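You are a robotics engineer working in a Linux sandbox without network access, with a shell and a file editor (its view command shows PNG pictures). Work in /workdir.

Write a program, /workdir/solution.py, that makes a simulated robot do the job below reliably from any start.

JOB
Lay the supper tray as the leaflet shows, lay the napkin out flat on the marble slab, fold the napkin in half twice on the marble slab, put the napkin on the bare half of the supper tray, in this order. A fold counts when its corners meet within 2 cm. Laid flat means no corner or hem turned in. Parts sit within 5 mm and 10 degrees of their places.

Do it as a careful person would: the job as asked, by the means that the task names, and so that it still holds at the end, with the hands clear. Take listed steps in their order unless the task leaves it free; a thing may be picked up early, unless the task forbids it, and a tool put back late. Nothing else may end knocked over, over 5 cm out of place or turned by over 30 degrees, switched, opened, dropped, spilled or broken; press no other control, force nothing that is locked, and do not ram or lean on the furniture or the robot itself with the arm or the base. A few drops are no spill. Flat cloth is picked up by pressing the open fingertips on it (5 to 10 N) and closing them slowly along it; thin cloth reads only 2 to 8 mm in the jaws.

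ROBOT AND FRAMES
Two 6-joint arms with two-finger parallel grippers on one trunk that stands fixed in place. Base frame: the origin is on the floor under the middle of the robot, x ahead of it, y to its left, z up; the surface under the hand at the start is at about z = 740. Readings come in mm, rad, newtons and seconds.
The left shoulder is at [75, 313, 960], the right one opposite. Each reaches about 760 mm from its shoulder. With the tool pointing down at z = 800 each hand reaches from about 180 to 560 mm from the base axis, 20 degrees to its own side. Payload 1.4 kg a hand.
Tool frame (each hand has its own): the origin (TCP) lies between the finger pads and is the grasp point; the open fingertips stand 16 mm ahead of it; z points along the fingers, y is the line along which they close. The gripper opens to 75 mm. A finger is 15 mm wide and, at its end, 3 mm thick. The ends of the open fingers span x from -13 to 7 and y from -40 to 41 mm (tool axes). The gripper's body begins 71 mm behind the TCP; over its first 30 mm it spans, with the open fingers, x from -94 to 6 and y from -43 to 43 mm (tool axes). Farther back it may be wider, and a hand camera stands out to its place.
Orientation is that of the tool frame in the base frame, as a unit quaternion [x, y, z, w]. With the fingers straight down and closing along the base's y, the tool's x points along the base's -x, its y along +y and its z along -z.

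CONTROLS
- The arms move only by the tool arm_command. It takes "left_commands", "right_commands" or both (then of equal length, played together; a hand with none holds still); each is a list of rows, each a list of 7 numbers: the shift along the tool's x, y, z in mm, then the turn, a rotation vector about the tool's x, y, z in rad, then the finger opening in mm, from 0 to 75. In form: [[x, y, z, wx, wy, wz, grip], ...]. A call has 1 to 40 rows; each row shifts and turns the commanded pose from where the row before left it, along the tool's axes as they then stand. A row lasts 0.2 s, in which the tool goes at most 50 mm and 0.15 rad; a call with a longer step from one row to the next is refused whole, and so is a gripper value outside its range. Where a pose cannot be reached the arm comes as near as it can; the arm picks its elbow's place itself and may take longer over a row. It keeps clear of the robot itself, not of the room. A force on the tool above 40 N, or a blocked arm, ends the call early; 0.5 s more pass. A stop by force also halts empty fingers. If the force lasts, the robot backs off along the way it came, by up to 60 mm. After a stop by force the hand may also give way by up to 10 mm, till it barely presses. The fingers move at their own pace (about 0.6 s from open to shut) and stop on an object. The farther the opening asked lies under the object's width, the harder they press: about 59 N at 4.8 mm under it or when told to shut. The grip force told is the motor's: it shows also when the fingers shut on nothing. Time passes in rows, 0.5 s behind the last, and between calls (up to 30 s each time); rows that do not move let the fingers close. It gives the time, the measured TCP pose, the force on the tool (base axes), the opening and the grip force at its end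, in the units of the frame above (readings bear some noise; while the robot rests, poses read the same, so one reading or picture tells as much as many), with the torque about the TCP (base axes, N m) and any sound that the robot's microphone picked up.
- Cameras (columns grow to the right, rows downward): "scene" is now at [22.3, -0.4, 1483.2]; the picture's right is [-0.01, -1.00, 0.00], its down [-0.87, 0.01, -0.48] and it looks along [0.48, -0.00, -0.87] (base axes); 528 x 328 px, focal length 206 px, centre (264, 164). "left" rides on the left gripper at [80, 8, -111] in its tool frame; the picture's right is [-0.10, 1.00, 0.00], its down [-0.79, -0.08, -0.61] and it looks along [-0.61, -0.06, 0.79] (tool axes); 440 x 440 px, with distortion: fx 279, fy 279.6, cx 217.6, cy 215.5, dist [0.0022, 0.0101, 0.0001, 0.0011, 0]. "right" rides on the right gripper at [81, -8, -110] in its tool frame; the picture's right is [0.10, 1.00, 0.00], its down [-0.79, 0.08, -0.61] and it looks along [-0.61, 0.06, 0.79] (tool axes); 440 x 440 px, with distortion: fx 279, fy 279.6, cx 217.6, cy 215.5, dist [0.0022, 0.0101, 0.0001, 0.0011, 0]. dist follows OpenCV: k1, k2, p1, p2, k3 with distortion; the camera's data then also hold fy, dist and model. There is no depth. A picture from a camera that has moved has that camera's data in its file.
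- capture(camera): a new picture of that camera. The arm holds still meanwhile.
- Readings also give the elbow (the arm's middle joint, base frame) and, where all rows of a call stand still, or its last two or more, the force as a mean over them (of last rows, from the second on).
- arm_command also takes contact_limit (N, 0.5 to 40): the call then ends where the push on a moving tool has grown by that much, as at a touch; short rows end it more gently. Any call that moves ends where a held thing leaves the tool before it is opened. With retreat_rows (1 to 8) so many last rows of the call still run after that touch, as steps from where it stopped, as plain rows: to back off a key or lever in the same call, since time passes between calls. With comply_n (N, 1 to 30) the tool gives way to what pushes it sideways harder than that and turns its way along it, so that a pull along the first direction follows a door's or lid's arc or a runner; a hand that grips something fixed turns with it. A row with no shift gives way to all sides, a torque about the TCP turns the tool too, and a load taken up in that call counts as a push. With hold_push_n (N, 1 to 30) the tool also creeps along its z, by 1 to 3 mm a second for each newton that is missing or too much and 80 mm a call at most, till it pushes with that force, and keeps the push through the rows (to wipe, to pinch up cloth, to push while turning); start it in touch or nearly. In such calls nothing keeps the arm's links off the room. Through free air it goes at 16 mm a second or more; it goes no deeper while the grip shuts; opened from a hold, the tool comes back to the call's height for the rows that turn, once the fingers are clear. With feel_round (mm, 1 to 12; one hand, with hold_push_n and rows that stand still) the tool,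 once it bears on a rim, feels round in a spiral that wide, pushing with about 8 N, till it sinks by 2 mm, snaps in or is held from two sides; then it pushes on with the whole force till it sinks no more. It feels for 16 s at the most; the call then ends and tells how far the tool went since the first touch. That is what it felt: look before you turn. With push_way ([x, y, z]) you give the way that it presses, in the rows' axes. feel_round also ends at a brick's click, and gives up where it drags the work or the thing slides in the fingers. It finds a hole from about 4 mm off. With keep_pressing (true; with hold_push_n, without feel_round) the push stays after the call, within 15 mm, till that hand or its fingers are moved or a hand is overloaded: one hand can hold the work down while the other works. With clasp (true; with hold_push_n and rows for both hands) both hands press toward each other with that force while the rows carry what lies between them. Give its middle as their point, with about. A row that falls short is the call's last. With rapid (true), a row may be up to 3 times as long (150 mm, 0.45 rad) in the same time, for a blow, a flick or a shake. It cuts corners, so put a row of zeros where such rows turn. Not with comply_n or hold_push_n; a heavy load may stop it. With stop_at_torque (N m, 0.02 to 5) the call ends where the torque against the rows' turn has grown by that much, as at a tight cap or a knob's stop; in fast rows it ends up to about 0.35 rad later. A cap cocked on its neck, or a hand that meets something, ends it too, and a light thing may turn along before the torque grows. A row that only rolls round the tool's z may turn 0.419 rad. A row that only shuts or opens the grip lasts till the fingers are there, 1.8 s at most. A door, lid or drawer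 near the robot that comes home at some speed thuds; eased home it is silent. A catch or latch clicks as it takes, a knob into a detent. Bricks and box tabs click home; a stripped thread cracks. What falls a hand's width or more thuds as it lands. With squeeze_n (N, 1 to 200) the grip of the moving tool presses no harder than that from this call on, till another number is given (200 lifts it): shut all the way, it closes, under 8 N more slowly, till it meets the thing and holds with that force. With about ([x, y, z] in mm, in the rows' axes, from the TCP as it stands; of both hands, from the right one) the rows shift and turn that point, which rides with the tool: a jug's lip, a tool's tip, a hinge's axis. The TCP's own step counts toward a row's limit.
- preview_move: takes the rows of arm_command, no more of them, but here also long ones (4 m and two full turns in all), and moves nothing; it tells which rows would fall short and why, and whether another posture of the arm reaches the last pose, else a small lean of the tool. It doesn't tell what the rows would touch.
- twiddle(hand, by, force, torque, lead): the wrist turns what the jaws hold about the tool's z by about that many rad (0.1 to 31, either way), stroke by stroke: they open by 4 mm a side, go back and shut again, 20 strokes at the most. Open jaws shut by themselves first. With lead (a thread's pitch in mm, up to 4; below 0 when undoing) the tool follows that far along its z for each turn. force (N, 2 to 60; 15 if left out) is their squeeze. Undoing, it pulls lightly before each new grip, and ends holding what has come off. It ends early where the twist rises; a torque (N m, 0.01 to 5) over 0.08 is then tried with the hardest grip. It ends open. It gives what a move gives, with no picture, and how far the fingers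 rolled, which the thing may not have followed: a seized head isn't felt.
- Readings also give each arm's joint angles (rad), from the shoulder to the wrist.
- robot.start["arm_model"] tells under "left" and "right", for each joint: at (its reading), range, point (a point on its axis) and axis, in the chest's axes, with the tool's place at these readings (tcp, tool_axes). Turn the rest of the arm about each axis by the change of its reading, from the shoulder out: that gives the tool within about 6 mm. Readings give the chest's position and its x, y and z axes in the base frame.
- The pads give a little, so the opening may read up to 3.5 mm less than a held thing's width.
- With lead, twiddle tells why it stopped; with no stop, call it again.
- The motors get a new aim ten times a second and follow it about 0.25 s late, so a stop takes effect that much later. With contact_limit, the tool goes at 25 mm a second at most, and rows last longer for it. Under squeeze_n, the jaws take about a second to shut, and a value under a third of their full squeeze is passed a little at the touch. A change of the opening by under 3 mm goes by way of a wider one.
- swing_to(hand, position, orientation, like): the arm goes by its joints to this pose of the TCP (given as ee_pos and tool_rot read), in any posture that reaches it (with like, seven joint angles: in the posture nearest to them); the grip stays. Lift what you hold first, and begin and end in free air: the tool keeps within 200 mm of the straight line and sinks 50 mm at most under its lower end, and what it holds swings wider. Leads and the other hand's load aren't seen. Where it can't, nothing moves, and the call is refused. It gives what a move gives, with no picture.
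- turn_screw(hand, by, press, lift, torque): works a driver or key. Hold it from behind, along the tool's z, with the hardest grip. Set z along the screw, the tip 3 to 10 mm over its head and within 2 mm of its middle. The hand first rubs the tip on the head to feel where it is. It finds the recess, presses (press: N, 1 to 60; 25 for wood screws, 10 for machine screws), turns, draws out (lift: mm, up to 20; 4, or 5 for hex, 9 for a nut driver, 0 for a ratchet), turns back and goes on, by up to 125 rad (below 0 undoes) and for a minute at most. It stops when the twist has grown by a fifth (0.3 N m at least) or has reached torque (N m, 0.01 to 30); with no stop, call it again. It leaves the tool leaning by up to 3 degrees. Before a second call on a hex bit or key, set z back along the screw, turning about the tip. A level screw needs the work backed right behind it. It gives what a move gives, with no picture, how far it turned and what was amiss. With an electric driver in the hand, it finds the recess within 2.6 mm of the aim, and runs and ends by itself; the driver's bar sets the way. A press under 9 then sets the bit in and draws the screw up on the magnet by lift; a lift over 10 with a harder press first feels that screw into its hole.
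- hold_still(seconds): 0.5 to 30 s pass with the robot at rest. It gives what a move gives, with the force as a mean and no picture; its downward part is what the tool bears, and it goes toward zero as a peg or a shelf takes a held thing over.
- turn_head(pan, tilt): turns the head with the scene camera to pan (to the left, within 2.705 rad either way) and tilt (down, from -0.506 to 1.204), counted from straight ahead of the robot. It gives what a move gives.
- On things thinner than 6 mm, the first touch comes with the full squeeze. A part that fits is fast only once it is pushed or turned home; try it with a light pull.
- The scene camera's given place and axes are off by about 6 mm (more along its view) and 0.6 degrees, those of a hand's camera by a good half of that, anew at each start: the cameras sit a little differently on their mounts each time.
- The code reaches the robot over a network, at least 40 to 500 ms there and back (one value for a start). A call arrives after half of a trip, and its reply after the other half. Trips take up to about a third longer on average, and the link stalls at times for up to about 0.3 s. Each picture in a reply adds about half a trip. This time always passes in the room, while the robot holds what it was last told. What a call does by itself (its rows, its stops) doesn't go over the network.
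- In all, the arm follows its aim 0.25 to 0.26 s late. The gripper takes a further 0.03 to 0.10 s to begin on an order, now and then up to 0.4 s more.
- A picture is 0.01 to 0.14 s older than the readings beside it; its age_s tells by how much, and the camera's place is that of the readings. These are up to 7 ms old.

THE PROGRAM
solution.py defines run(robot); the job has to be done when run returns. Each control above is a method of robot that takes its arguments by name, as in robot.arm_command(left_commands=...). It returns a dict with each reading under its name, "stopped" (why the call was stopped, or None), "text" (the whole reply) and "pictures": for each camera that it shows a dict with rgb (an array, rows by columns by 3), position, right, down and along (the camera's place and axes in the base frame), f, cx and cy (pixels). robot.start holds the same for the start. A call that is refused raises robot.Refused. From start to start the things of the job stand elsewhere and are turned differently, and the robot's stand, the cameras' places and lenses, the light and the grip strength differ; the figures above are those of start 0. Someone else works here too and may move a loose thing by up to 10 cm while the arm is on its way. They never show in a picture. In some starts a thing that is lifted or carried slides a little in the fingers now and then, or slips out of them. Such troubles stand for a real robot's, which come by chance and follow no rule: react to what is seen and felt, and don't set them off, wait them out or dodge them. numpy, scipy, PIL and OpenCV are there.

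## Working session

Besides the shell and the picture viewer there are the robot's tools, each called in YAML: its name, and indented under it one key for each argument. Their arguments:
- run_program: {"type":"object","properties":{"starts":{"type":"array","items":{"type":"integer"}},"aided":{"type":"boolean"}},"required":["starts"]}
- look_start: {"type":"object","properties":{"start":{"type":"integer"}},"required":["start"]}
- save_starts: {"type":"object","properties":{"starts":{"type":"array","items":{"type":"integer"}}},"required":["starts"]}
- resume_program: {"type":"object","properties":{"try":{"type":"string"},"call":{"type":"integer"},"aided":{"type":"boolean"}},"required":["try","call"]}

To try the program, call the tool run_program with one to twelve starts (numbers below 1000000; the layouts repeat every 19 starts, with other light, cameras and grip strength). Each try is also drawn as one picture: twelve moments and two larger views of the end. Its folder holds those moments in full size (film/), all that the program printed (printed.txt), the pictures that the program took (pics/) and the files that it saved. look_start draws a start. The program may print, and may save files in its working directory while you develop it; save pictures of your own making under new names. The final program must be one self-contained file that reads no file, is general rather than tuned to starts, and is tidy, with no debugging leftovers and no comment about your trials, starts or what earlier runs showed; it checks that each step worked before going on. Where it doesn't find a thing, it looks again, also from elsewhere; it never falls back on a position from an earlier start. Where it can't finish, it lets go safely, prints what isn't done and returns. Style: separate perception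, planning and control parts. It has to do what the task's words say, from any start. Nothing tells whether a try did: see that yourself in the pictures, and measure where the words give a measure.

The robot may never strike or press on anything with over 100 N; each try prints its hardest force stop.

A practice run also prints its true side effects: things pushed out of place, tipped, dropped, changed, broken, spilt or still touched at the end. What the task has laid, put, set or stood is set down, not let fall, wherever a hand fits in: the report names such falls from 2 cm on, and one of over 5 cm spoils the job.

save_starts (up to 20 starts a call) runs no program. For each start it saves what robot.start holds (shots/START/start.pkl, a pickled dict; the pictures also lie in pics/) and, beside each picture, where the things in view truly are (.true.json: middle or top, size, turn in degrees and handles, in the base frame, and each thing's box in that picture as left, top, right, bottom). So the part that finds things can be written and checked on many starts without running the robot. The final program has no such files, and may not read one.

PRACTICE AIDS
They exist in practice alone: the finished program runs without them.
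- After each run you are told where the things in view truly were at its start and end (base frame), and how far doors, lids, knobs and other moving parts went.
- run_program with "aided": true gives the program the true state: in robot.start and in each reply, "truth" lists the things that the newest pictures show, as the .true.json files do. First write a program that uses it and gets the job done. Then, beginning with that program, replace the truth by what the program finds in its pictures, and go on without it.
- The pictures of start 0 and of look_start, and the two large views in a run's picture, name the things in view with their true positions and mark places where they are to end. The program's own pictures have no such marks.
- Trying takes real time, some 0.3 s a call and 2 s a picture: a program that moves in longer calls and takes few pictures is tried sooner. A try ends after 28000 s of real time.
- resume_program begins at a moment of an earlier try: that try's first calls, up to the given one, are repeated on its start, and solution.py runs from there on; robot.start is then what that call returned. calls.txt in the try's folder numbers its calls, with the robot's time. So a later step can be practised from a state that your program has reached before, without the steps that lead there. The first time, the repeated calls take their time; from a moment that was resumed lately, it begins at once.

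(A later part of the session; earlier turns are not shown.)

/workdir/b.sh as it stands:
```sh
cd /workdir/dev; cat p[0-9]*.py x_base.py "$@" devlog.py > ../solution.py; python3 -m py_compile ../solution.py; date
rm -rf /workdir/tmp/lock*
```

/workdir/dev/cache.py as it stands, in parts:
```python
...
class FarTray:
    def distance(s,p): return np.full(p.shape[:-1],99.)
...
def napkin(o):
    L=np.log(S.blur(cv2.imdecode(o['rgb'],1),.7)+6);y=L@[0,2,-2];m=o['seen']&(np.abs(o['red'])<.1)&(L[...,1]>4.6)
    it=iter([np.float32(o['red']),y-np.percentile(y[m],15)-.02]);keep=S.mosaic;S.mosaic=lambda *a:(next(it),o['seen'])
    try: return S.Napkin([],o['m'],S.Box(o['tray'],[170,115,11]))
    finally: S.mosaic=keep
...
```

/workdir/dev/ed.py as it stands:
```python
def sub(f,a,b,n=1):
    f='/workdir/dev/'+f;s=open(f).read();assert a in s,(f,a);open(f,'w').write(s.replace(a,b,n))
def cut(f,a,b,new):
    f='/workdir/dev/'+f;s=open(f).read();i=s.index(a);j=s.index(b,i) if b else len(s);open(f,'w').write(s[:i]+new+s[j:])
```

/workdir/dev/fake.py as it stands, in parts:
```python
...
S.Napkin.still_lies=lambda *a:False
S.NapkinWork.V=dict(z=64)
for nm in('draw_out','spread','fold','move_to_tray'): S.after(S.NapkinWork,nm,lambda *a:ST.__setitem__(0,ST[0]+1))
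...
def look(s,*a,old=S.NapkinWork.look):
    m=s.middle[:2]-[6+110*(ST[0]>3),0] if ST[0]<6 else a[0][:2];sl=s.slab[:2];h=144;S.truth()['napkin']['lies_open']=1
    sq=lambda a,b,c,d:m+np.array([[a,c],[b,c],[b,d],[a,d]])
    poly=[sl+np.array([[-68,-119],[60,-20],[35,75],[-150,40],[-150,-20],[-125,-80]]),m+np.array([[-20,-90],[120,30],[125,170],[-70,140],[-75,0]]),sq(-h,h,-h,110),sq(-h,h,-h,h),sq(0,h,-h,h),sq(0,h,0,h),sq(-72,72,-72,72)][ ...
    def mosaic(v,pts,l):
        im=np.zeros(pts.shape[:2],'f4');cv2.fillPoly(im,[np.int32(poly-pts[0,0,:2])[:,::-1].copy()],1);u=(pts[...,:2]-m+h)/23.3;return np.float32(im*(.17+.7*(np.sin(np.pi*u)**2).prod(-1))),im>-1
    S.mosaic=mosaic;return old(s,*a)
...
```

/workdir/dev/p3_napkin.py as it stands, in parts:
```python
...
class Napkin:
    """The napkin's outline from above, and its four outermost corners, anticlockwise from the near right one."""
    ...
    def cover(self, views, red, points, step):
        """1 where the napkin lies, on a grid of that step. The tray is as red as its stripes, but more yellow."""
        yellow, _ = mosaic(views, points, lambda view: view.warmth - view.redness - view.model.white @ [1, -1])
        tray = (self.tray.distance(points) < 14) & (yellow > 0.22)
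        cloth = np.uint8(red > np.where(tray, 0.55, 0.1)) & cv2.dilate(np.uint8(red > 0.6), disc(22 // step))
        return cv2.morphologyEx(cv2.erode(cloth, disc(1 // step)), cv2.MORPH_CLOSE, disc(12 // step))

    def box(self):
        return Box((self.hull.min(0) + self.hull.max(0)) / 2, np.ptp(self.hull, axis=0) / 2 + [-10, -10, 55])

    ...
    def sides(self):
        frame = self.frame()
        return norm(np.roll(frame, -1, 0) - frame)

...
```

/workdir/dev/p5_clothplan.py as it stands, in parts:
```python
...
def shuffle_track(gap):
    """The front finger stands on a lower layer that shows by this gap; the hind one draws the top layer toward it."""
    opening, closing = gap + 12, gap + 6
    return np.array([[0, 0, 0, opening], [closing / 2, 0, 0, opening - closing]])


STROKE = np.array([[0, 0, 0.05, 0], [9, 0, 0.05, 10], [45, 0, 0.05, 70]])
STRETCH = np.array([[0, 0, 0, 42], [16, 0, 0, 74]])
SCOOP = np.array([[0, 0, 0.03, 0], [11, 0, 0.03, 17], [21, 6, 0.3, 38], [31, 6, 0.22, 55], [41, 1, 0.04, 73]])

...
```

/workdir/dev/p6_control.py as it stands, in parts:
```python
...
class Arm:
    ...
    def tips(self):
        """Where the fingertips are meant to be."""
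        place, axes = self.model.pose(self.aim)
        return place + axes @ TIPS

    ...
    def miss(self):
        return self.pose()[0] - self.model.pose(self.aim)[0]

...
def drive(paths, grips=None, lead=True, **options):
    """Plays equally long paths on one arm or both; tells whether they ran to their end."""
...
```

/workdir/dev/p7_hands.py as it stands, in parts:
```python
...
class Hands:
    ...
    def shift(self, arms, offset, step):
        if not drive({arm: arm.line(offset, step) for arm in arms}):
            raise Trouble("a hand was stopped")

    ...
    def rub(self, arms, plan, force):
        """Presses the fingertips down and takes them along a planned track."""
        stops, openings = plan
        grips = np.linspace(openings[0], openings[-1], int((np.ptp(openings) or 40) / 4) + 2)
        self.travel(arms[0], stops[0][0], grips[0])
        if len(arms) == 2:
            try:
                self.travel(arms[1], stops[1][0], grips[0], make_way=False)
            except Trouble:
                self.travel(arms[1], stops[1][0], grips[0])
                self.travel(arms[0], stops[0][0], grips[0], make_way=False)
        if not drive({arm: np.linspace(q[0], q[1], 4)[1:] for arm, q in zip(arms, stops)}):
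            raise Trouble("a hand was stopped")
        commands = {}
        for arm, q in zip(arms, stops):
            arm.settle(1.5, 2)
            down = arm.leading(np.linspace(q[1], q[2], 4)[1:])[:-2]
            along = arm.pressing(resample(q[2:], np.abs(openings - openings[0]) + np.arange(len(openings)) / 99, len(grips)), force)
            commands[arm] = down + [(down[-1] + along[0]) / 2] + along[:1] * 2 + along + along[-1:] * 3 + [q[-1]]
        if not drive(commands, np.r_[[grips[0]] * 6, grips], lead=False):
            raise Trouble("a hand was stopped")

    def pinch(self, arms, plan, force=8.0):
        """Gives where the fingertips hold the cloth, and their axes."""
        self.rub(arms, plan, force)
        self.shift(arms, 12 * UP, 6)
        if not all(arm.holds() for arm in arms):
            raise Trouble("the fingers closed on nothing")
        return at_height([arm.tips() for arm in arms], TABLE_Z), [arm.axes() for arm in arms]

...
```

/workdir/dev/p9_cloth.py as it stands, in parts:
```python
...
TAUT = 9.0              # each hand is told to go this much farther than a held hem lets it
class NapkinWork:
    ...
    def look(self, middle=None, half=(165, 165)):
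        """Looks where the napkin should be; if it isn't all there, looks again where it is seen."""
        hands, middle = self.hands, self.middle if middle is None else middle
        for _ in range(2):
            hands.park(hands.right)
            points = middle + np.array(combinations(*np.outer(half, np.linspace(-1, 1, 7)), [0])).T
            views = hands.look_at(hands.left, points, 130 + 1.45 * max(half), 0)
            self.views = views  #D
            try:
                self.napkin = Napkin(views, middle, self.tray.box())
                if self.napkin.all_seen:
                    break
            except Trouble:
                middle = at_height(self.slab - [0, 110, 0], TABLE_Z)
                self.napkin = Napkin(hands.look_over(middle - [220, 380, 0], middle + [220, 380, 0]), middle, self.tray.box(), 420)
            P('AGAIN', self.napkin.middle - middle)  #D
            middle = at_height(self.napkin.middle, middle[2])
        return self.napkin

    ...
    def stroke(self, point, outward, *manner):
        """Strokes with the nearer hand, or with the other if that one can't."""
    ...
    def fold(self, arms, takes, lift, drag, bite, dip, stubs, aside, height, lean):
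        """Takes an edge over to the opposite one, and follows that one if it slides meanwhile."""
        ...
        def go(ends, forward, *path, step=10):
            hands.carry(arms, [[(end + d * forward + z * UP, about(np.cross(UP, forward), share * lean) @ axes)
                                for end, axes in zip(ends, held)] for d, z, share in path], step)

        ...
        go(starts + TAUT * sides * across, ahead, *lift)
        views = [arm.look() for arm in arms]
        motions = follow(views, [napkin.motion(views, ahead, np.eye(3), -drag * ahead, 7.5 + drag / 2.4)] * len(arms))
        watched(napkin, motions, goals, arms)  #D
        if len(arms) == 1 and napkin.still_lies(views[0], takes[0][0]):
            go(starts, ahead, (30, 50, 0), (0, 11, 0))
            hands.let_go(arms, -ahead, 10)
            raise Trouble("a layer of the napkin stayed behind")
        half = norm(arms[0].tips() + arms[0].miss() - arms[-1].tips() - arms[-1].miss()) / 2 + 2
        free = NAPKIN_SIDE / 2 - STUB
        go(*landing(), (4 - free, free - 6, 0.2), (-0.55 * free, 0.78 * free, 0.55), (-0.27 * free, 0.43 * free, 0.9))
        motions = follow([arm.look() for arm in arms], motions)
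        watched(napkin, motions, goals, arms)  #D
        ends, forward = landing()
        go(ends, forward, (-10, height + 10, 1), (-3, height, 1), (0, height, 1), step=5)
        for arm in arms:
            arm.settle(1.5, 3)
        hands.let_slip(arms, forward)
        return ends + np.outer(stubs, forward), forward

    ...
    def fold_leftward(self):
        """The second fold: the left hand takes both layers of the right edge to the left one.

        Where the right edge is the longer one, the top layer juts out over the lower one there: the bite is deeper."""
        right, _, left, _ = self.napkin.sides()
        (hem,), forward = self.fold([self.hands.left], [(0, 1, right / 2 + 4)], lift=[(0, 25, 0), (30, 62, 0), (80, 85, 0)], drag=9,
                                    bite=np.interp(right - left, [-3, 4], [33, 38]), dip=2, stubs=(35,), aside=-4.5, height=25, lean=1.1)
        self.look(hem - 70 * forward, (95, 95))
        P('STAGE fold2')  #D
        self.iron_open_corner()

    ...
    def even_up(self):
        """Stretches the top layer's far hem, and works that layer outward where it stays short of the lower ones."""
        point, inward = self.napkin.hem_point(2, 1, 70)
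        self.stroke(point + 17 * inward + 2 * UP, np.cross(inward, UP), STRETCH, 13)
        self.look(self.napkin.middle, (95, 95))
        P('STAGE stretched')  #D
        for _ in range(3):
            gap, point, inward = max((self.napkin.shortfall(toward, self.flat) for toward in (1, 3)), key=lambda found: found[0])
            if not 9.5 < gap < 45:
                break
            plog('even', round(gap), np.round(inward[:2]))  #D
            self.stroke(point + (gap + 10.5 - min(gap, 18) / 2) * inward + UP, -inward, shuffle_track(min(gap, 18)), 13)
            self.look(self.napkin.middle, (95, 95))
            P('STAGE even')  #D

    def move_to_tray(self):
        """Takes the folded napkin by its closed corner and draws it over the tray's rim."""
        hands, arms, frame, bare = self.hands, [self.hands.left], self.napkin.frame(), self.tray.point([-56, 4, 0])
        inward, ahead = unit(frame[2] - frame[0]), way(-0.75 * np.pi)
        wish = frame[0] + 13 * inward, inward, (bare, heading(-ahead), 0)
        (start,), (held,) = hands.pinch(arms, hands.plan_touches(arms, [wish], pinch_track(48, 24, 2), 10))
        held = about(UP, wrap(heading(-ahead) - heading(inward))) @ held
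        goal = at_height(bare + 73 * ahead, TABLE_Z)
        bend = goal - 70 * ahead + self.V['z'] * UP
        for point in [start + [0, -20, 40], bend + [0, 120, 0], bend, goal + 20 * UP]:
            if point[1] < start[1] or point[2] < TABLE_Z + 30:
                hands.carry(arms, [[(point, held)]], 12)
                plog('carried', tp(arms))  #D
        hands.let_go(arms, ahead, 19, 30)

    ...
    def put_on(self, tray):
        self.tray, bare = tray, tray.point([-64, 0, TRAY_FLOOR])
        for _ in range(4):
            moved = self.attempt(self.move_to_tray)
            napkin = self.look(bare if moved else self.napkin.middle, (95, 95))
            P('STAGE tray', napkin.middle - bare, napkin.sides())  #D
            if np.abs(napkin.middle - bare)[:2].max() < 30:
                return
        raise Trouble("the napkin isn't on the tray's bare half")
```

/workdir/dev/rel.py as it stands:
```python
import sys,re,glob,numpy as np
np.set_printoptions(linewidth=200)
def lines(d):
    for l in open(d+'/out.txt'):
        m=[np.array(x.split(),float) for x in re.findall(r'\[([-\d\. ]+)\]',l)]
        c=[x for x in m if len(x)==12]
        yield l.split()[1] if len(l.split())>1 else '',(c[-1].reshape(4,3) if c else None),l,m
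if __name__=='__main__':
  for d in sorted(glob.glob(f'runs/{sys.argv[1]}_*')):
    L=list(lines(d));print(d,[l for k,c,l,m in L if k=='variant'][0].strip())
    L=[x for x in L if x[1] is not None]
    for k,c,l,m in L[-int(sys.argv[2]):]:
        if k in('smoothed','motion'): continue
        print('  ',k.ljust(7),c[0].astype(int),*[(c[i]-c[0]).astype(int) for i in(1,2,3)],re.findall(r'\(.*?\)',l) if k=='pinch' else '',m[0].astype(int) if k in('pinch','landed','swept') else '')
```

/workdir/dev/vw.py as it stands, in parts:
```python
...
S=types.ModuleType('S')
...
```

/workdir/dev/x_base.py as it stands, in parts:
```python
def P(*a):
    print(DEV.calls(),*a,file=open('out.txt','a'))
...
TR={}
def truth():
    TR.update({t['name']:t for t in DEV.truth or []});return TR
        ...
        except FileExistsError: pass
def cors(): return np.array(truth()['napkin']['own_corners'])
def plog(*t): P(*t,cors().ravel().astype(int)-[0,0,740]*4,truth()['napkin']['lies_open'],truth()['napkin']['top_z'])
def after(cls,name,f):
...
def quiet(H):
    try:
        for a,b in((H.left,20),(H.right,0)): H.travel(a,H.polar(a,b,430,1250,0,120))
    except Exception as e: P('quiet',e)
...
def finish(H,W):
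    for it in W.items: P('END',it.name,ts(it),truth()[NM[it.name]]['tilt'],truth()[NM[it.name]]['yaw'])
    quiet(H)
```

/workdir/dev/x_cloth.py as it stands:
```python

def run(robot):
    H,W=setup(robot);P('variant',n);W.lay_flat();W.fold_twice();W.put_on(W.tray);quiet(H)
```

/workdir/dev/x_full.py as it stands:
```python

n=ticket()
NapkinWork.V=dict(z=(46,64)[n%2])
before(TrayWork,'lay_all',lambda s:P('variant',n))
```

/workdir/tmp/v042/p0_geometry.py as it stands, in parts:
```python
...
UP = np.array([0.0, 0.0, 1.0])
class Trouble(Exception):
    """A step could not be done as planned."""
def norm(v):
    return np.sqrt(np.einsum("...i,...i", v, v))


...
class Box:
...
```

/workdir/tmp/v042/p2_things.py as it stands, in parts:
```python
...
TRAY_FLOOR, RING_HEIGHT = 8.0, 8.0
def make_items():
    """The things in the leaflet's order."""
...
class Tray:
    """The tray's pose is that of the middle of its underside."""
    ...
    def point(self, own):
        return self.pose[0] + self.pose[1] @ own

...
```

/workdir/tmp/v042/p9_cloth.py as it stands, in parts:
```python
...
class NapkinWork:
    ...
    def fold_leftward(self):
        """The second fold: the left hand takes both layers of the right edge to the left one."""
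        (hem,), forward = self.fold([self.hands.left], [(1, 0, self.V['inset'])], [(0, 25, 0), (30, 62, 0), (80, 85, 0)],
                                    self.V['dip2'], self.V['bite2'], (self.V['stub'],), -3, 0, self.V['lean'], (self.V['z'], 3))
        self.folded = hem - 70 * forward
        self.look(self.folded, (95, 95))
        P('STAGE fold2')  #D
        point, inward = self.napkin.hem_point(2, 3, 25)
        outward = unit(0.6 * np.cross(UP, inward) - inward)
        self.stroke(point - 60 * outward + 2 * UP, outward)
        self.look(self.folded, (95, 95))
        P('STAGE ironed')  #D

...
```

View /workdir/tmp/a.png

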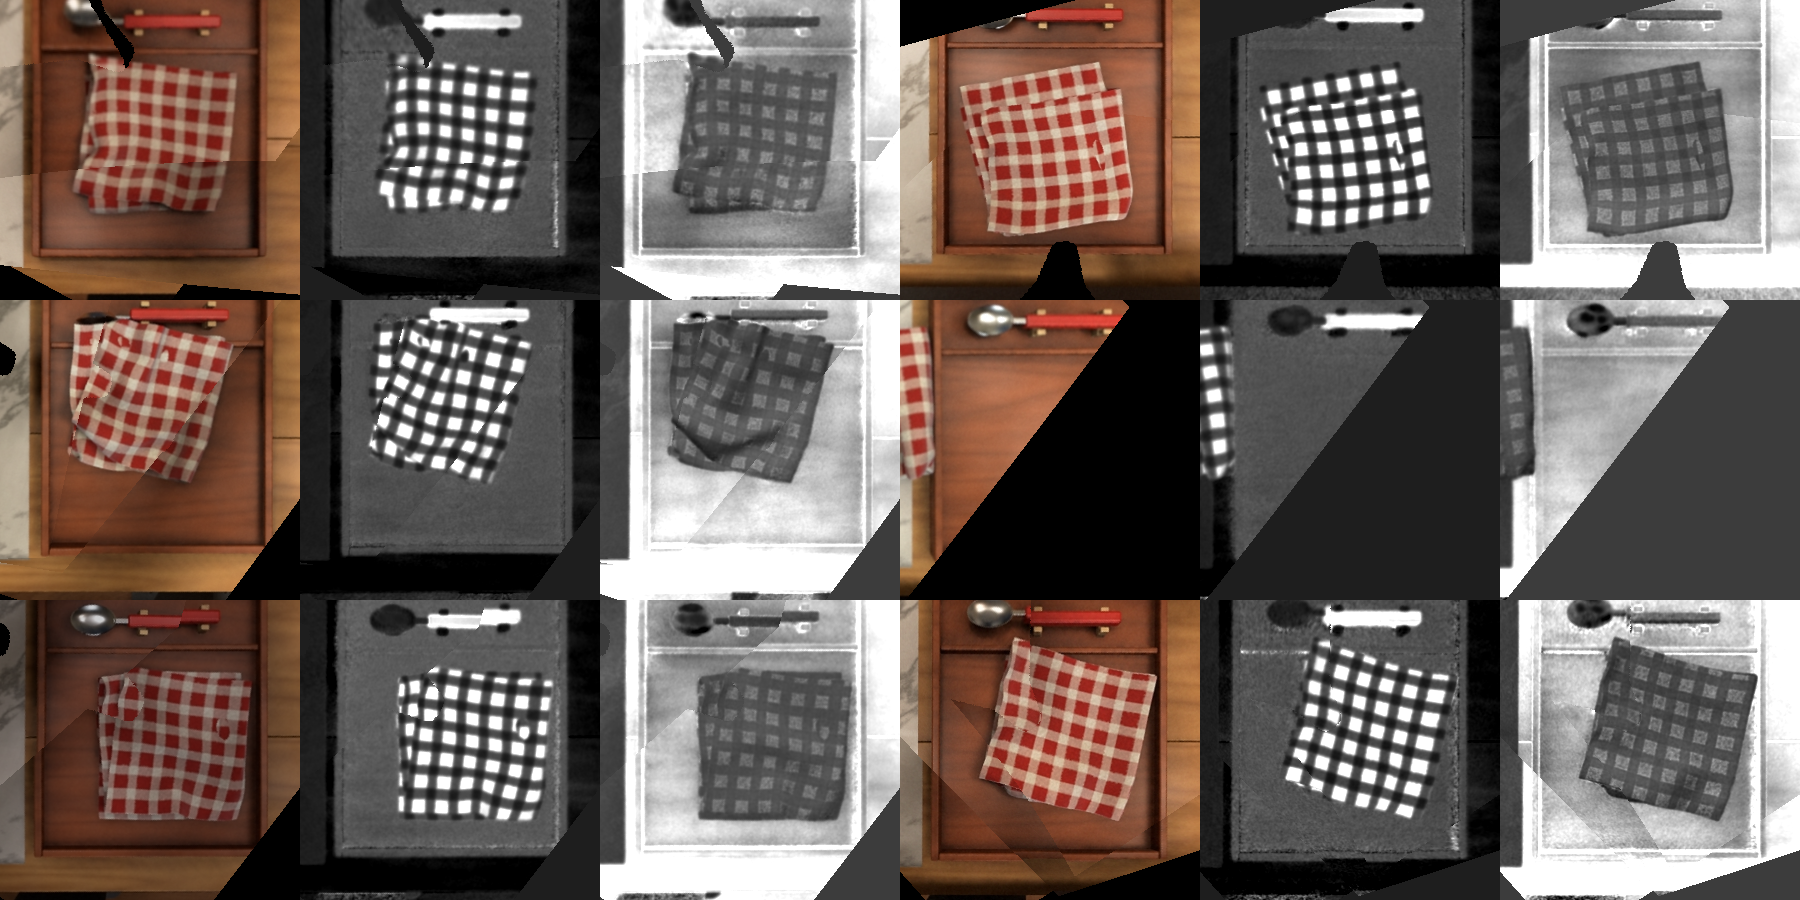

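```bash
cd /workdir; cat > /tmp/q.py <<'E'
import sys,glob,re,numpy as np
sys.path.insert(0,'/workdir/dev')
from rel import lines
for n in sys.argv[1:]:
  for d in sorted(glob.glob(f'/workdir/runs/{n}_*')):
    I=None;f1=False;o=[]
    for k,c,l,m in lines(d):
        if c is not None: C=c
        if k=='STAGE' and 'flat' in l and I is None: I=np.argsort(np.arctan2(*(C-C.mean(0))[:,1::-1].T)%(2*np.pi));continue
        if I is None: continue
        c=C[I]
        if k=='STAGE' and 'fold1' in l: f1=True
        if k=='LOOK': last=c;sides=m[0]
        if k=='pinch' and f1:
            p=re.findall(r'\((.*?)\)',l)
            if len(p)>1: continue
            t=np.array(re.findall(r'\] \[(.*?)\]',l)[0].split(),float)
            y=(last[0]-last[3])[:2];y/=np.linalg.norm(y);x=np.array([y[1],-y[0]]);M=np.array([[*x,0],[*y,0]])
            print(d[14:],f"op {p[0]} sides {sides} BA {(M@(last[1]-last[0])).round()} CD {(M@(last[2]-last[3])).round()} D-tip {(M@(last[3]-t)).round()} Dz {last[3][2]}");break
E
python3 /tmp/q.py 049
```

```text
049_start401 op 2.8, 0, 0 sides [140. 282. 142. 289.] BA [-5.  6.] CD [7. 3.] D-tip [ 58. -31.] Dz 9.0
049_start402 op 2.5, 35, -5 sides [140. 287. 144. 294.] BA [-7.  9.] CD [ 5. -3.] D-tip [ 58. -23.] Dz 6.0
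049_start403 op 2.9, -2, 0 sides [162. 290. 135. 292.] BA [ 1. 12.] CD [45. 13.] D-tip [ 22. -27.] Dz 9.0
049_start406 op 2.6, 0, 0 sides [138. 286. 141. 292.] BA [3. 9.] CD [17. 11.] D-tip [ 60. -30.] Dz 7.0
049_start407 op 6.7, -5, 0 sides [157. 290. 145. 289.] BA [15.  3.] CD [42. -2.] D-tip [ 32. -25.] Dz 6.0
049_start408 op 2.4, 7, 0 sides [143. 283. 141. 295.] BA [ 8. -6.] CD [3. 1.] D-tip [ 59. -22.] Dz 8.0
049_start409 op 2.3, -1, 0 sides [146. 292. 138. 293.] BA [-4.  3.] CD [ 3. -3.] D-tip [ 69. -27.] Dz 6.0
049_start410 op 2.1, -2, 0 sides [144. 286. 147. 296.] BA [-4. -3.] CD [ 2. -2.] D-tip [ 63. -21.] Dz 8.0
049_start412 op 2.8, 4, 0 sides [136. 288. 144. 291.] BA [3. 4.] CD [10. -0.] D-tip [ 60. -25.] Dz 5.0
049_start413 op 6.4, 0, 0 sides [140. 294. 141. 297.] BA [-2. 12.] CD [26. 17.] D-tip [ 52. -25.] Dz 9.0
049_start416 op 2.1, -5, 0 sides [145. 288. 146. 295.] BA [-1. -0.] CD [2. 2.] D-tip [ 64. -25.] Dz 7.0
```

```bash
cd /workdir/dev; cat ed.py; cat > /tmp/e.py <<'E'
import sys;sys.path.insert(0,'/workdir/dev')
from ed import *
F='p9_cloth.py'
sub(F,'''        half = norm(arms[0].tips() + arms[0].miss() - arms[-1].tips() - arms[-1].miss()) / 2 + 2
''','''        half = norm(arms[0].tips() + arms[0].miss() - arms[-1].tips() - arms[-1].miss()) / 2 + 2
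        if len(arms) == 2:
            go(starts + TAUT * sides * across, ahead, (0, 112, 0), (-8, 93, 0))     # lays the cloth back down beyond its middle
''')
cut(F,'''        """The second fold: the left hand takes both layers''','''        self.look(hem - 70 * forward, (95, 95))''','''        """The second fold: the left hand takes both layers of the right edge to the left one."""
        right, _, left, _ = self.napkin.sides()
        bite = self.V['bite']  #D
        (hem,), forward = self.fold([self.hands.left], [(0, 1, min(right, left + 8) - 61)], lift=[(0, 25, 0), (30, 62, 0), (80, 85, 0)],
                                    drag=9, bite=bite, dip=2, stubs=(bite - 2.5,), aside=-4.5, height=25, lean=1.1)
''')
cut(F,'''        """Stretches the top layer's far hem''','''            gap, point, inward = max(''','''        """Works the top layer outward where it stays short of the lower ones."""
        for _ in range(3):
''')
sub(F,"if not 9.5 < gap < 45:","if not 13 < gap < 45:")
sub(F,"self.stroke(point + (gap + 10.5 - min(gap, 18) / 2) * inward + UP, -inward, shuffle_track(min(gap, 18)), 13)","self.stroke(point + (gap + 11 - min(gap, 18) / 2) * inward + UP, -inward, shuffle_track(min(gap, 18)), 9)")
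sub(F,"self.V['z'] * UP","46 * UP")
sub(F,"self.tray.point([-56, 4, 0])","self.tray.point([-58, 5, 0])")
cut(F,'''        self.tray, bare = tray, tray.point([-64, 0, TRAY_FLOOR])''','''        for _ in range(4):
            moved''','''        self.tray, bare = tray, tray.point([-64, 0, TRAY_FLOOR])
        self.look(self.napkin.middle, (95, 95))
''')
sub(F,"self.napkin = Napkin(views, middle, self.tray.box())","self.napkin = Napkin(views, middle, self.tray)")
sub(F,"middle, self.tray.box(), 420)","middle, self.tray, 420)")
F='p3_napkin.py'
sub(F,'''The tray is as red as its stripes, but more yellow."""''','''The tray is as red as its stripes, but more yellow.

        The laid half of the tray is left out, for the spoon is as red as the checks."""''')
sub(F,'''        tray = (self.tray.distance(points) < 14) & (yellow > 0.22)
''','''        tray = (self.tray.box().distance(points) < 14) & (yellow > 0.22)
        red = red * (self.tray.box([110, 0, 11], [60, 100, 11]).distance(points) > 0)
''')
F='p5_clothplan.py'
sub(F,"opening, closing = gap + 12, gap + 6","opening, closing = gap + 13, gap + 4")
sub(F,"STRETCH = np.array([[0, 0, 0, 42], [16, 0, 0, 74]])\n","")
F='p7_hands.py'
sub(F,'"""Presses the fingertips down and takes them along a planned track."""','"""Presses the fingertips down and takes them along a planned track; tells whether they got to its end."""')
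sub(F,'''        if not drive(commands, np.r_[[grips[0]] * 6, grips], lead=False):
            raise Trouble("a hand was stopped")
''','''        return drive(commands, np.r_[[grips[0]] * 6, grips], lead=False)
''')
sub(F,'''        self.rub(arms, plan, force)
        self.shift(arms, 12 * UP, 6)''','''        if not self.rub(arms, plan, force):
            raise Trouble("a hand was stopped")
        self.shift(arms, 12 * UP, 6)''')
sub('cache.py',"S.Napkin([],o['m'],S.Box(o['tray'],[170,115,11]))","S.Napkin([],o['m'],S.Tray(S.Box(o['tray'],[170,115,11]),S.make_items()))")
sub('x_base.py',"def cors(): return np.array(truth()['napkin']['own_corners'])\ndef plog(*t): P(*t,cors().ravel().astype(int)-[0,0,740]*4,truth()['napkin']['lies_open'],truth()['napkin']['top_z'])","def nap(): return truth().get('napkin',dict(own_corners=[[0,0,740]]*4,lies_open=0,top_z=0))\ndef cors(): return np.array(nap()['own_corners'])\ndef plog(*t): P(*t,cors().ravel().astype(int)-[0,0,740]*4,nap()['lies_open'],nap()['top_z'])")
sub('x_base.py',"    for it in W.items: P('END'","    for it in W.items*bool(TR): P('END'")
sub('x_base.py',"NM[it.name]]['yaw'])\n    quiet(H)","NM[it.name]]['yaw'])\n    if TR: quiet(H)")
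sub('x_full.py',"dict(z=(46,64)[n%2])","dict(bite=(37,41)[n%2])")
sub('fake.py',"dict(z=64)","dict(bite=39)")
E
python3 /tmp/e.py; cat p8_items.py
```

```text
def sub(f,a,b,n=1):
    f='/workdir/dev/'+f;s=open(f).read();assert a in s,(f,a);open(f,'w').write(s.replace(a,b,n))
def cut(f,a,b,new):
    f='/workdir/dev/'+f;s=open(f).read();i=s.index(a);j=s.index(b,i) if b else len(s);open(f,'w').write(s[:i]+new+s[j:])


# ======================================================================================
# The job: the tray
# ======================================================================================

class TrayWork:
    """Puts the items in their places on the tray."""

    SURE = 0.25     # an outline that fits this well is the thing

    def __init__(self, hands, table, views):
        self.hands, self.table, self.items = hands, table, make_items()
        self.tray, self.held = Tray(table.tray, self.items), None
        self.bounds = [130, table.tray.middle[1] - 250], [table.slab.middle[0] + 300, table.wall.middle[1] - 190]
        for item in self.items:
            pose, quality = item.search(views, *self.bounds)
            item.pose = pose if quality > 0.8 * self.SURE else None
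        self.napkin = Napkin(views, table.slab.middle, self.tray.box()).box()
        self.note_solids()

    def others(self, item=None):
        return [other.solid() for other in self.items if other is not item and other.pose]

    def note_solids(self, but=None):
        self.hands.solids = [*self.others(but), *self.tray.solids(), *self.table.solids()]
        if self.napkin and all(self.napkin.distance(solid.middle) > 5 for solid in self.others()):
            self.hands.solids.append(self.napkin)

    def level(self, point):
        """The height of what bears things at that point."""
        decks = [(self.table.board, 10.0), (self.tray.box(), TRAY_FLOOR)]
        return TABLE_Z + sum(height for box, height in decks if box.distance(at_height(point, TABLE_Z + 5)) < 0)

    def resting_places(self, item, origin):
        """Flat, free spots on which the item can be set down for a new grip."""
        slab, board = self.table.slab, self.table.board
        spots = [self.tray.point([-45, 20, 0]), board.middle + board.axes @ [40, 0, 0], origin,
                 *(slab.middle + [[-80, 130, 0], [60, 135, 0], [130, 0, 0], [60, -150, 0]]), self.tray.point([-80, 60, 0])]
        spots = [at_height(spot, self.level(spot)) for spot in spots]
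        around = [solid for solid in (self.napkin, self.table.leaflet, *self.others(item), *self.tray.solids()[:6]) if solid]
        rim = (item.ends[1] if item.stands else 60) * way(np.arange(8) * np.pi / 4)
        return [spot for spot in spots if clearance(spot[None] + 20 * UP, norm(rim[0]), around) > 10
                and all(self.level(point) == spot[2] for point in spot + rim)]

    def find_tray(self):
        hands = self.hands
        for _ in range(2):
            views = hands.look_closely(self.tray.point([105, 0, 16]), [])
            if self.tray.refit(views, self.others()):
                self.note_solids()
                return views
            middle = self.tray.pose[0]
            views = hands.look_over(middle - 230, middle + 230)
            box, quality = find_plate(views, "tray", [170, 115, 11], middle - 130, middle + 130, TABLE_Z + 11, range(-30, 31, 5))
            self.tray = Tray(box, self.items) if quality > 0.15 else self.tray
        raise Trouble("the tray's rings are not in view")

    def find(self, item):
        """Looks closely where the item was; failing that around there, and then everywhere."""
        screens, was = self.others(item), item.pose[0] if item.pose else self.table.board.middle
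        for reach in (0, 170, 2000):
            if reach:
                low, high = np.maximum(was[:2] - reach, self.bounds[0]), np.minimum(was[:2] + reach, self.bounds[1])
                pose, quality = item.search(self.hands.look_over(low, high), low, high, screens)
                item.pose = pose if quality > 0.6 * self.SURE else None
            for _ in range(2 if item.pose else 0):
                self.note_solids()
                views = self.hands.look_closely(item.solid().middle, screens)
                pose, quality = item.search(views, item.pose[0] - 130, item.pose[0] + 130, screens)
                P("found", item.name, round(quality, 2), pose and ie(item, pose))  #D
                if quality < self.SURE:
                    break
                moved, levels = norm(pose[0] - item.pose[0]), self.level(pose[0]) + np.array([0] if item.stands else [0, 10])
                item.pose = item.settled(pose, views, levels, screens)
                if moved < 50:
                    return views
        raise Trouble(f"the {item.name} is not in view")

    def is_seated(self, item, views):
        if norm(item.pose[0] - self.tray.seat(item)[0]) > 25:
            return False
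        for view in views:      # each picture is tied to the tray, so that the arm's play drops out
            known = self.tray.pose
            self.tray.refit([view], self.others())
            if view is not views[0]:
                view.shift(known[0] + known[1] @ item.seat - self.tray.point(item.seat))
                self.tray.pose = known
        seat = self.tray.seat(item)
        item.pose = item.settled(item.pose, views, [seat[0][2] - item.resting(seat, 0)[0][2]], self.others(item))
        miss = item.pose[0] - seat[0]
        P("seated?", item.name, se(item, seat), item.pose[1][:, 2] * 57)  #D
        return norm(miss[:2]) < (4.5 if item.stands else 3.6) and miss[2] < 3.5 and item.pose[1][:, 2] @ seat[1][:, 2] > np.cos(0.08)

    def take(self, arm, item, opening, stops):
        hands = self.hands
        hands.travel(arm, stops[0], opening)
        pose, quality = item.fit_at_rest(item.pose, [arm.look()], self.others(item), 0.1)
        P("hover", round(quality, 2), ie(item, pose))  #D
        if quality < 0.5 * self.SURE or norm(pose[0] - item.pose[0]) > 8:
            raise Trouble(f"the {item.name} has been moved")
        place, axes = arm.model.pose(stops[-1])
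        hands.move_straight(arm, (place + at_height(pose[0] - item.pose[0], 0), axes), 9)
        arm.settle(1.5, 3)
        arm.set_grip(np.r_[np.arange(opening - 4, 2 * item.radius - 4, -4), 0, 0])
        P("shut", arm.opening, arm.miss())  #D
        if not self.holds(arm, item):
            raise Trouble(f"the fingers missed the {item.name}")
        self.held = between_fingers(compose(inverse(arm.pose()), pose))
        self.note_solids(but=item)
        arm.load = Balls(self.held[0] + np.outer(np.linspace(*item.ends, 6), self.held[1][:, 2]), max(item.radius, 12))
        arm.weight = item.weight
        hands.move_straight(arm, arm.model.pose(stops[0]), 10)
        self.see_held(arm, item)

    @staticmethod
    def holds(arm, item):
        return arm.holds() and -6 < arm.opening - 2 * item.radius < 4

    def see_held(self, arm, item, with_tray=False):
        """Renews the item's pose, for it may have slid, and gives that pose in the tool's axes."""
        if not self.holds(arm, item):
            raise Trouble(f"the {item.name} slipped")
        view = arm.look()
        item.pose, slid = item.fit_in_hand(self.held, view, self.others(item))
        held = compose(inverse(view.tool), item.pose)
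        self.held = held if slid else self.held
        if with_tray and not self.tray.refit([view], self.others()) and arm.tips()[2] > TABLE_Z + HOVER:
            raise Trouble("the tray has been moved")
        P("seat" if with_tray else "held", "SLID" * slid, se(item, self.tray.seat(item)) + f" q {self.tray.quality:.2f}" if with_tray else ie(item, item.pose), held[0], held[1][0, 2] * 57.3 // 1)  #D
        return held

    def bring(self, arm, held, target, height, step):
        """Moves the held item to that height above the target, and rights it as far as the arm can."""
        for share in (1, 0.5, 0):
            axes = turn(share * np.cross(arm.axes() @ held[1][:, 2], target[1][:, 2])) @ arm.axes()
            q, good = arm.model.solve(target[0] + np.outer([height, -3], UP) - axes @ held[0], axes, 0)
            if good.all() and arm_clearance(arm.model, q, arm.opening, self.hands.solids).min() > -2:
                break
        self.hands.move_straight(arm, arm.model.pose(q[0]), step)

    def set_down(self, arm, item, target):
        self.hands.travel(arm, plan_setting_down(arm.model, item, self.held, target, self.hands.solids)[0], step=28)
        self.bring(arm, self.see_held(arm, item), target, 14, 7)
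        self.bring(arm, self.see_held(arm, item), target, -2, 3)
        item.pose = compose(arm.pose(), self.held)

    def seat(self, arm, item):
        """Lowers the item into its holder by sight; where it lands on the rim, it is lifted and tried again."""
        hands, tray = self.hands, self.tray
        hands.travel(arm, plan_setting_down(arm.model, item, self.held, tray.seat(item), hands.solids)[0], step=28)
        held = self.see_held(arm, item, with_tray=True)
        self.bring(arm, held, tray.seat(item), 28, 7)
        held, drift, low_end = self.see_held(arm, item, with_tray=True), 0, item.ends[0] * item.stands
        for aside in ((0, 0), (0, 0), (2, 0), (-2, 0), (0, 2), (0, -2), (4, 0), (-4, 0)):
            self.bring(arm, held, tray.seat(item), 13, 4)
            held = self.see_held(arm, item, with_tray=True)
            foot, goal = held[0] + low_end * held[1][:, 2], tray.seat(item)[0] + arm.axes()[:, :2] @ aside * (1 if item.stands else 0.5)
            arm.steer(foot, goal - drift)
            hands.shift([arm], (tray.seat(item)[0][2] - 2 - compose(arm.pose(), held)[0][2]) * UP, 3)
            held = self.see_held(arm, item, with_tray=True)
            P("down", se(item, tray.seat(item)))  #D
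            if item.pose[0][2] - tray.seat(item)[0][2] < 4:
                return
            drift = np.clip(drift + 0.5 * (item.pose[0] + low_end * item.pose[1][:, 2] - goal), -2, 2)
            hands.shift([arm], 16 * UP, 4)
        raise Trouble(f"the {item.name} doesn't go into its holder")

    def put_aside(self, arm, item, origin):
        """Sets a held item down wherever that can be done."""
        if arm.tips()[2] < TABLE_Z + HOVER:
            self.hands.shift([arm], 50 * UP, 8)
        for spot in sorted(self.resting_places(item, origin[0]), key=lambda spot: norm(spot - arm.tips())):
            for axes in (compose(arm.pose(), self.held)[1], origin[1]):
                with suppress(Trouble):
                    return self.set_down(arm, item, item.resting((spot, axes), spot[2]))
        self.set_down(arm, item, origin)

    def release(self, arm):
        arm.load, arm.weight, self.held = None, 0.0, None
        arm.set_grip(np.minimum(arm.opening + np.array([4, 8, 12, 12]), 75))
        self.note_solids()
        if arm.tips()[2] < TABLE_Z + HOVER:
            closing = arm.axes()[:, 1]
            self.hands.shift([arm], HOVER * unit(UP - closing[2] * closing), 10)

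    def move(self, item):
        """Takes the item to its seat, or to a place from which it can be taken there."""
        hands, origin, goal = self.hands, item.pose, self.tray.seat(item)
        self.note_solids(but=item)
        number, opening, stops, target = plan_transfer([arm.model for arm in hands.both], item, goal,
                                                       self.resting_places(item, origin[0]), hands.solids)
        arm = hands.both[number]
        P("PLAN", item.name, arm.side, opening, target is goal, target[0], target[1][:, 2], arm.model.pose(stops[-1])[1][2])  #D
        self.note_solids()
        hands.park(hands.other(arm))
        try:
            self.take(arm, item, opening, stops)
            if target is goal:
                self.seat(arm, item)
            else:
                self.set_down(arm, item, target)
        except Trouble:
            if self.held and self.holds(arm, item):
                self.put_aside(arm, item, origin)
            elif self.held:
                item.pose = item.resting(compose(arm.pose(), self.held), TABLE_Z)
            raise
        finally:
            self.release(arm)

    def lay(self, item):
        reason = "it doesn't stay there"
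        for _ in range(9):
            try:
                if self.is_seated(item, self.find(item)):
                    return
                self.move(item)
            except Trouble as trouble:
                P("TROUBLE", trouble, [a.stopped for a in self.hands.both])  #D
                reason = trouble
                self.find_tray()
        raise Trouble(f"the {item.name} is not in its place: {reason}")

    def lay_all(self):
        self.find_tray()
        for item in self.items:
            self.lay(item)
        self.napkin = None
        self.note_solids()

    def check_all(self):
        """Looks at the laid tray again, and lays anew what has left its place."""
        views = self.find_tray()
        for item in self.items:
            item.pose = self.tray.seat(item)
        self.note_solids()
        fits = [item.fit_at_rest(item.pose, views, self.others(item), 0.1) for item in self.items]
        P('CHECK', [(round(quality, 2), round(norm(pose[0] - item.pose[0]), 1)) for item, (pose, quality) in zip(self.items, fits)])  #D
        for item, (pose, quality) in zip(self.items, fits):
            if quality < 0.5 * self.SURE or norm(pose[0] - item.pose[0]) > 7:
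                self.lay(item)
```

```bash
cd /workdir; sed -i 's/Napkin(views, table.slab.middle, self.tray.box())/Napkin(views, table.slab.middle, self.tray)/' dev/p8_items.py; sh b.sh x_full.py x_cloth.py; time python3 dev/fake.py 8 3 9; sh b.sh x_full.py
```

```text
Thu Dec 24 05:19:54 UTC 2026
real time 21 cpu 21 MB 314
8 ['13 [(2.5, -39, 0', '28 [(2.5, 88, -14), (2.5, 120, 10', '60 [(2.5, -22, 20), (2.5, -22, -9', '88 [(2.5, -89, 5), (2.5, 90, 5', '124 [(2.5, 0, 0', '168 [(2.5, -45, 0'] 

real time 22 cpu 43 MB 318
3 ['13 [(2.5, -38, 0', '28 [(2.5, 88, 0), (2.5, 105, 40', '60 [(2.5, 0, 15), (2.5, 52, 15', '88 [(2.5, 90, 0), (2.5, 89, 35', '124 [(2.5, 0, 0', '168 [(2.5, -44, 0'] 

real time 23 cpu 67 MB 318
9 ['13 [(2.5, -38, 0', '28 [(2.5, 88, 0), (2.5, 113, 40', '60 [(2.5, 0, 20), (2.5, 45, 20', '90 [(2.5, 90, 0), (2.5, 90, 35', '126 [(2.5, 0, 0', '190 [(2.5, -44, 0'] 

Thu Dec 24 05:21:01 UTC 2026
real	1m7.223s
user	1m4.188s
sys	0m2.547s
```

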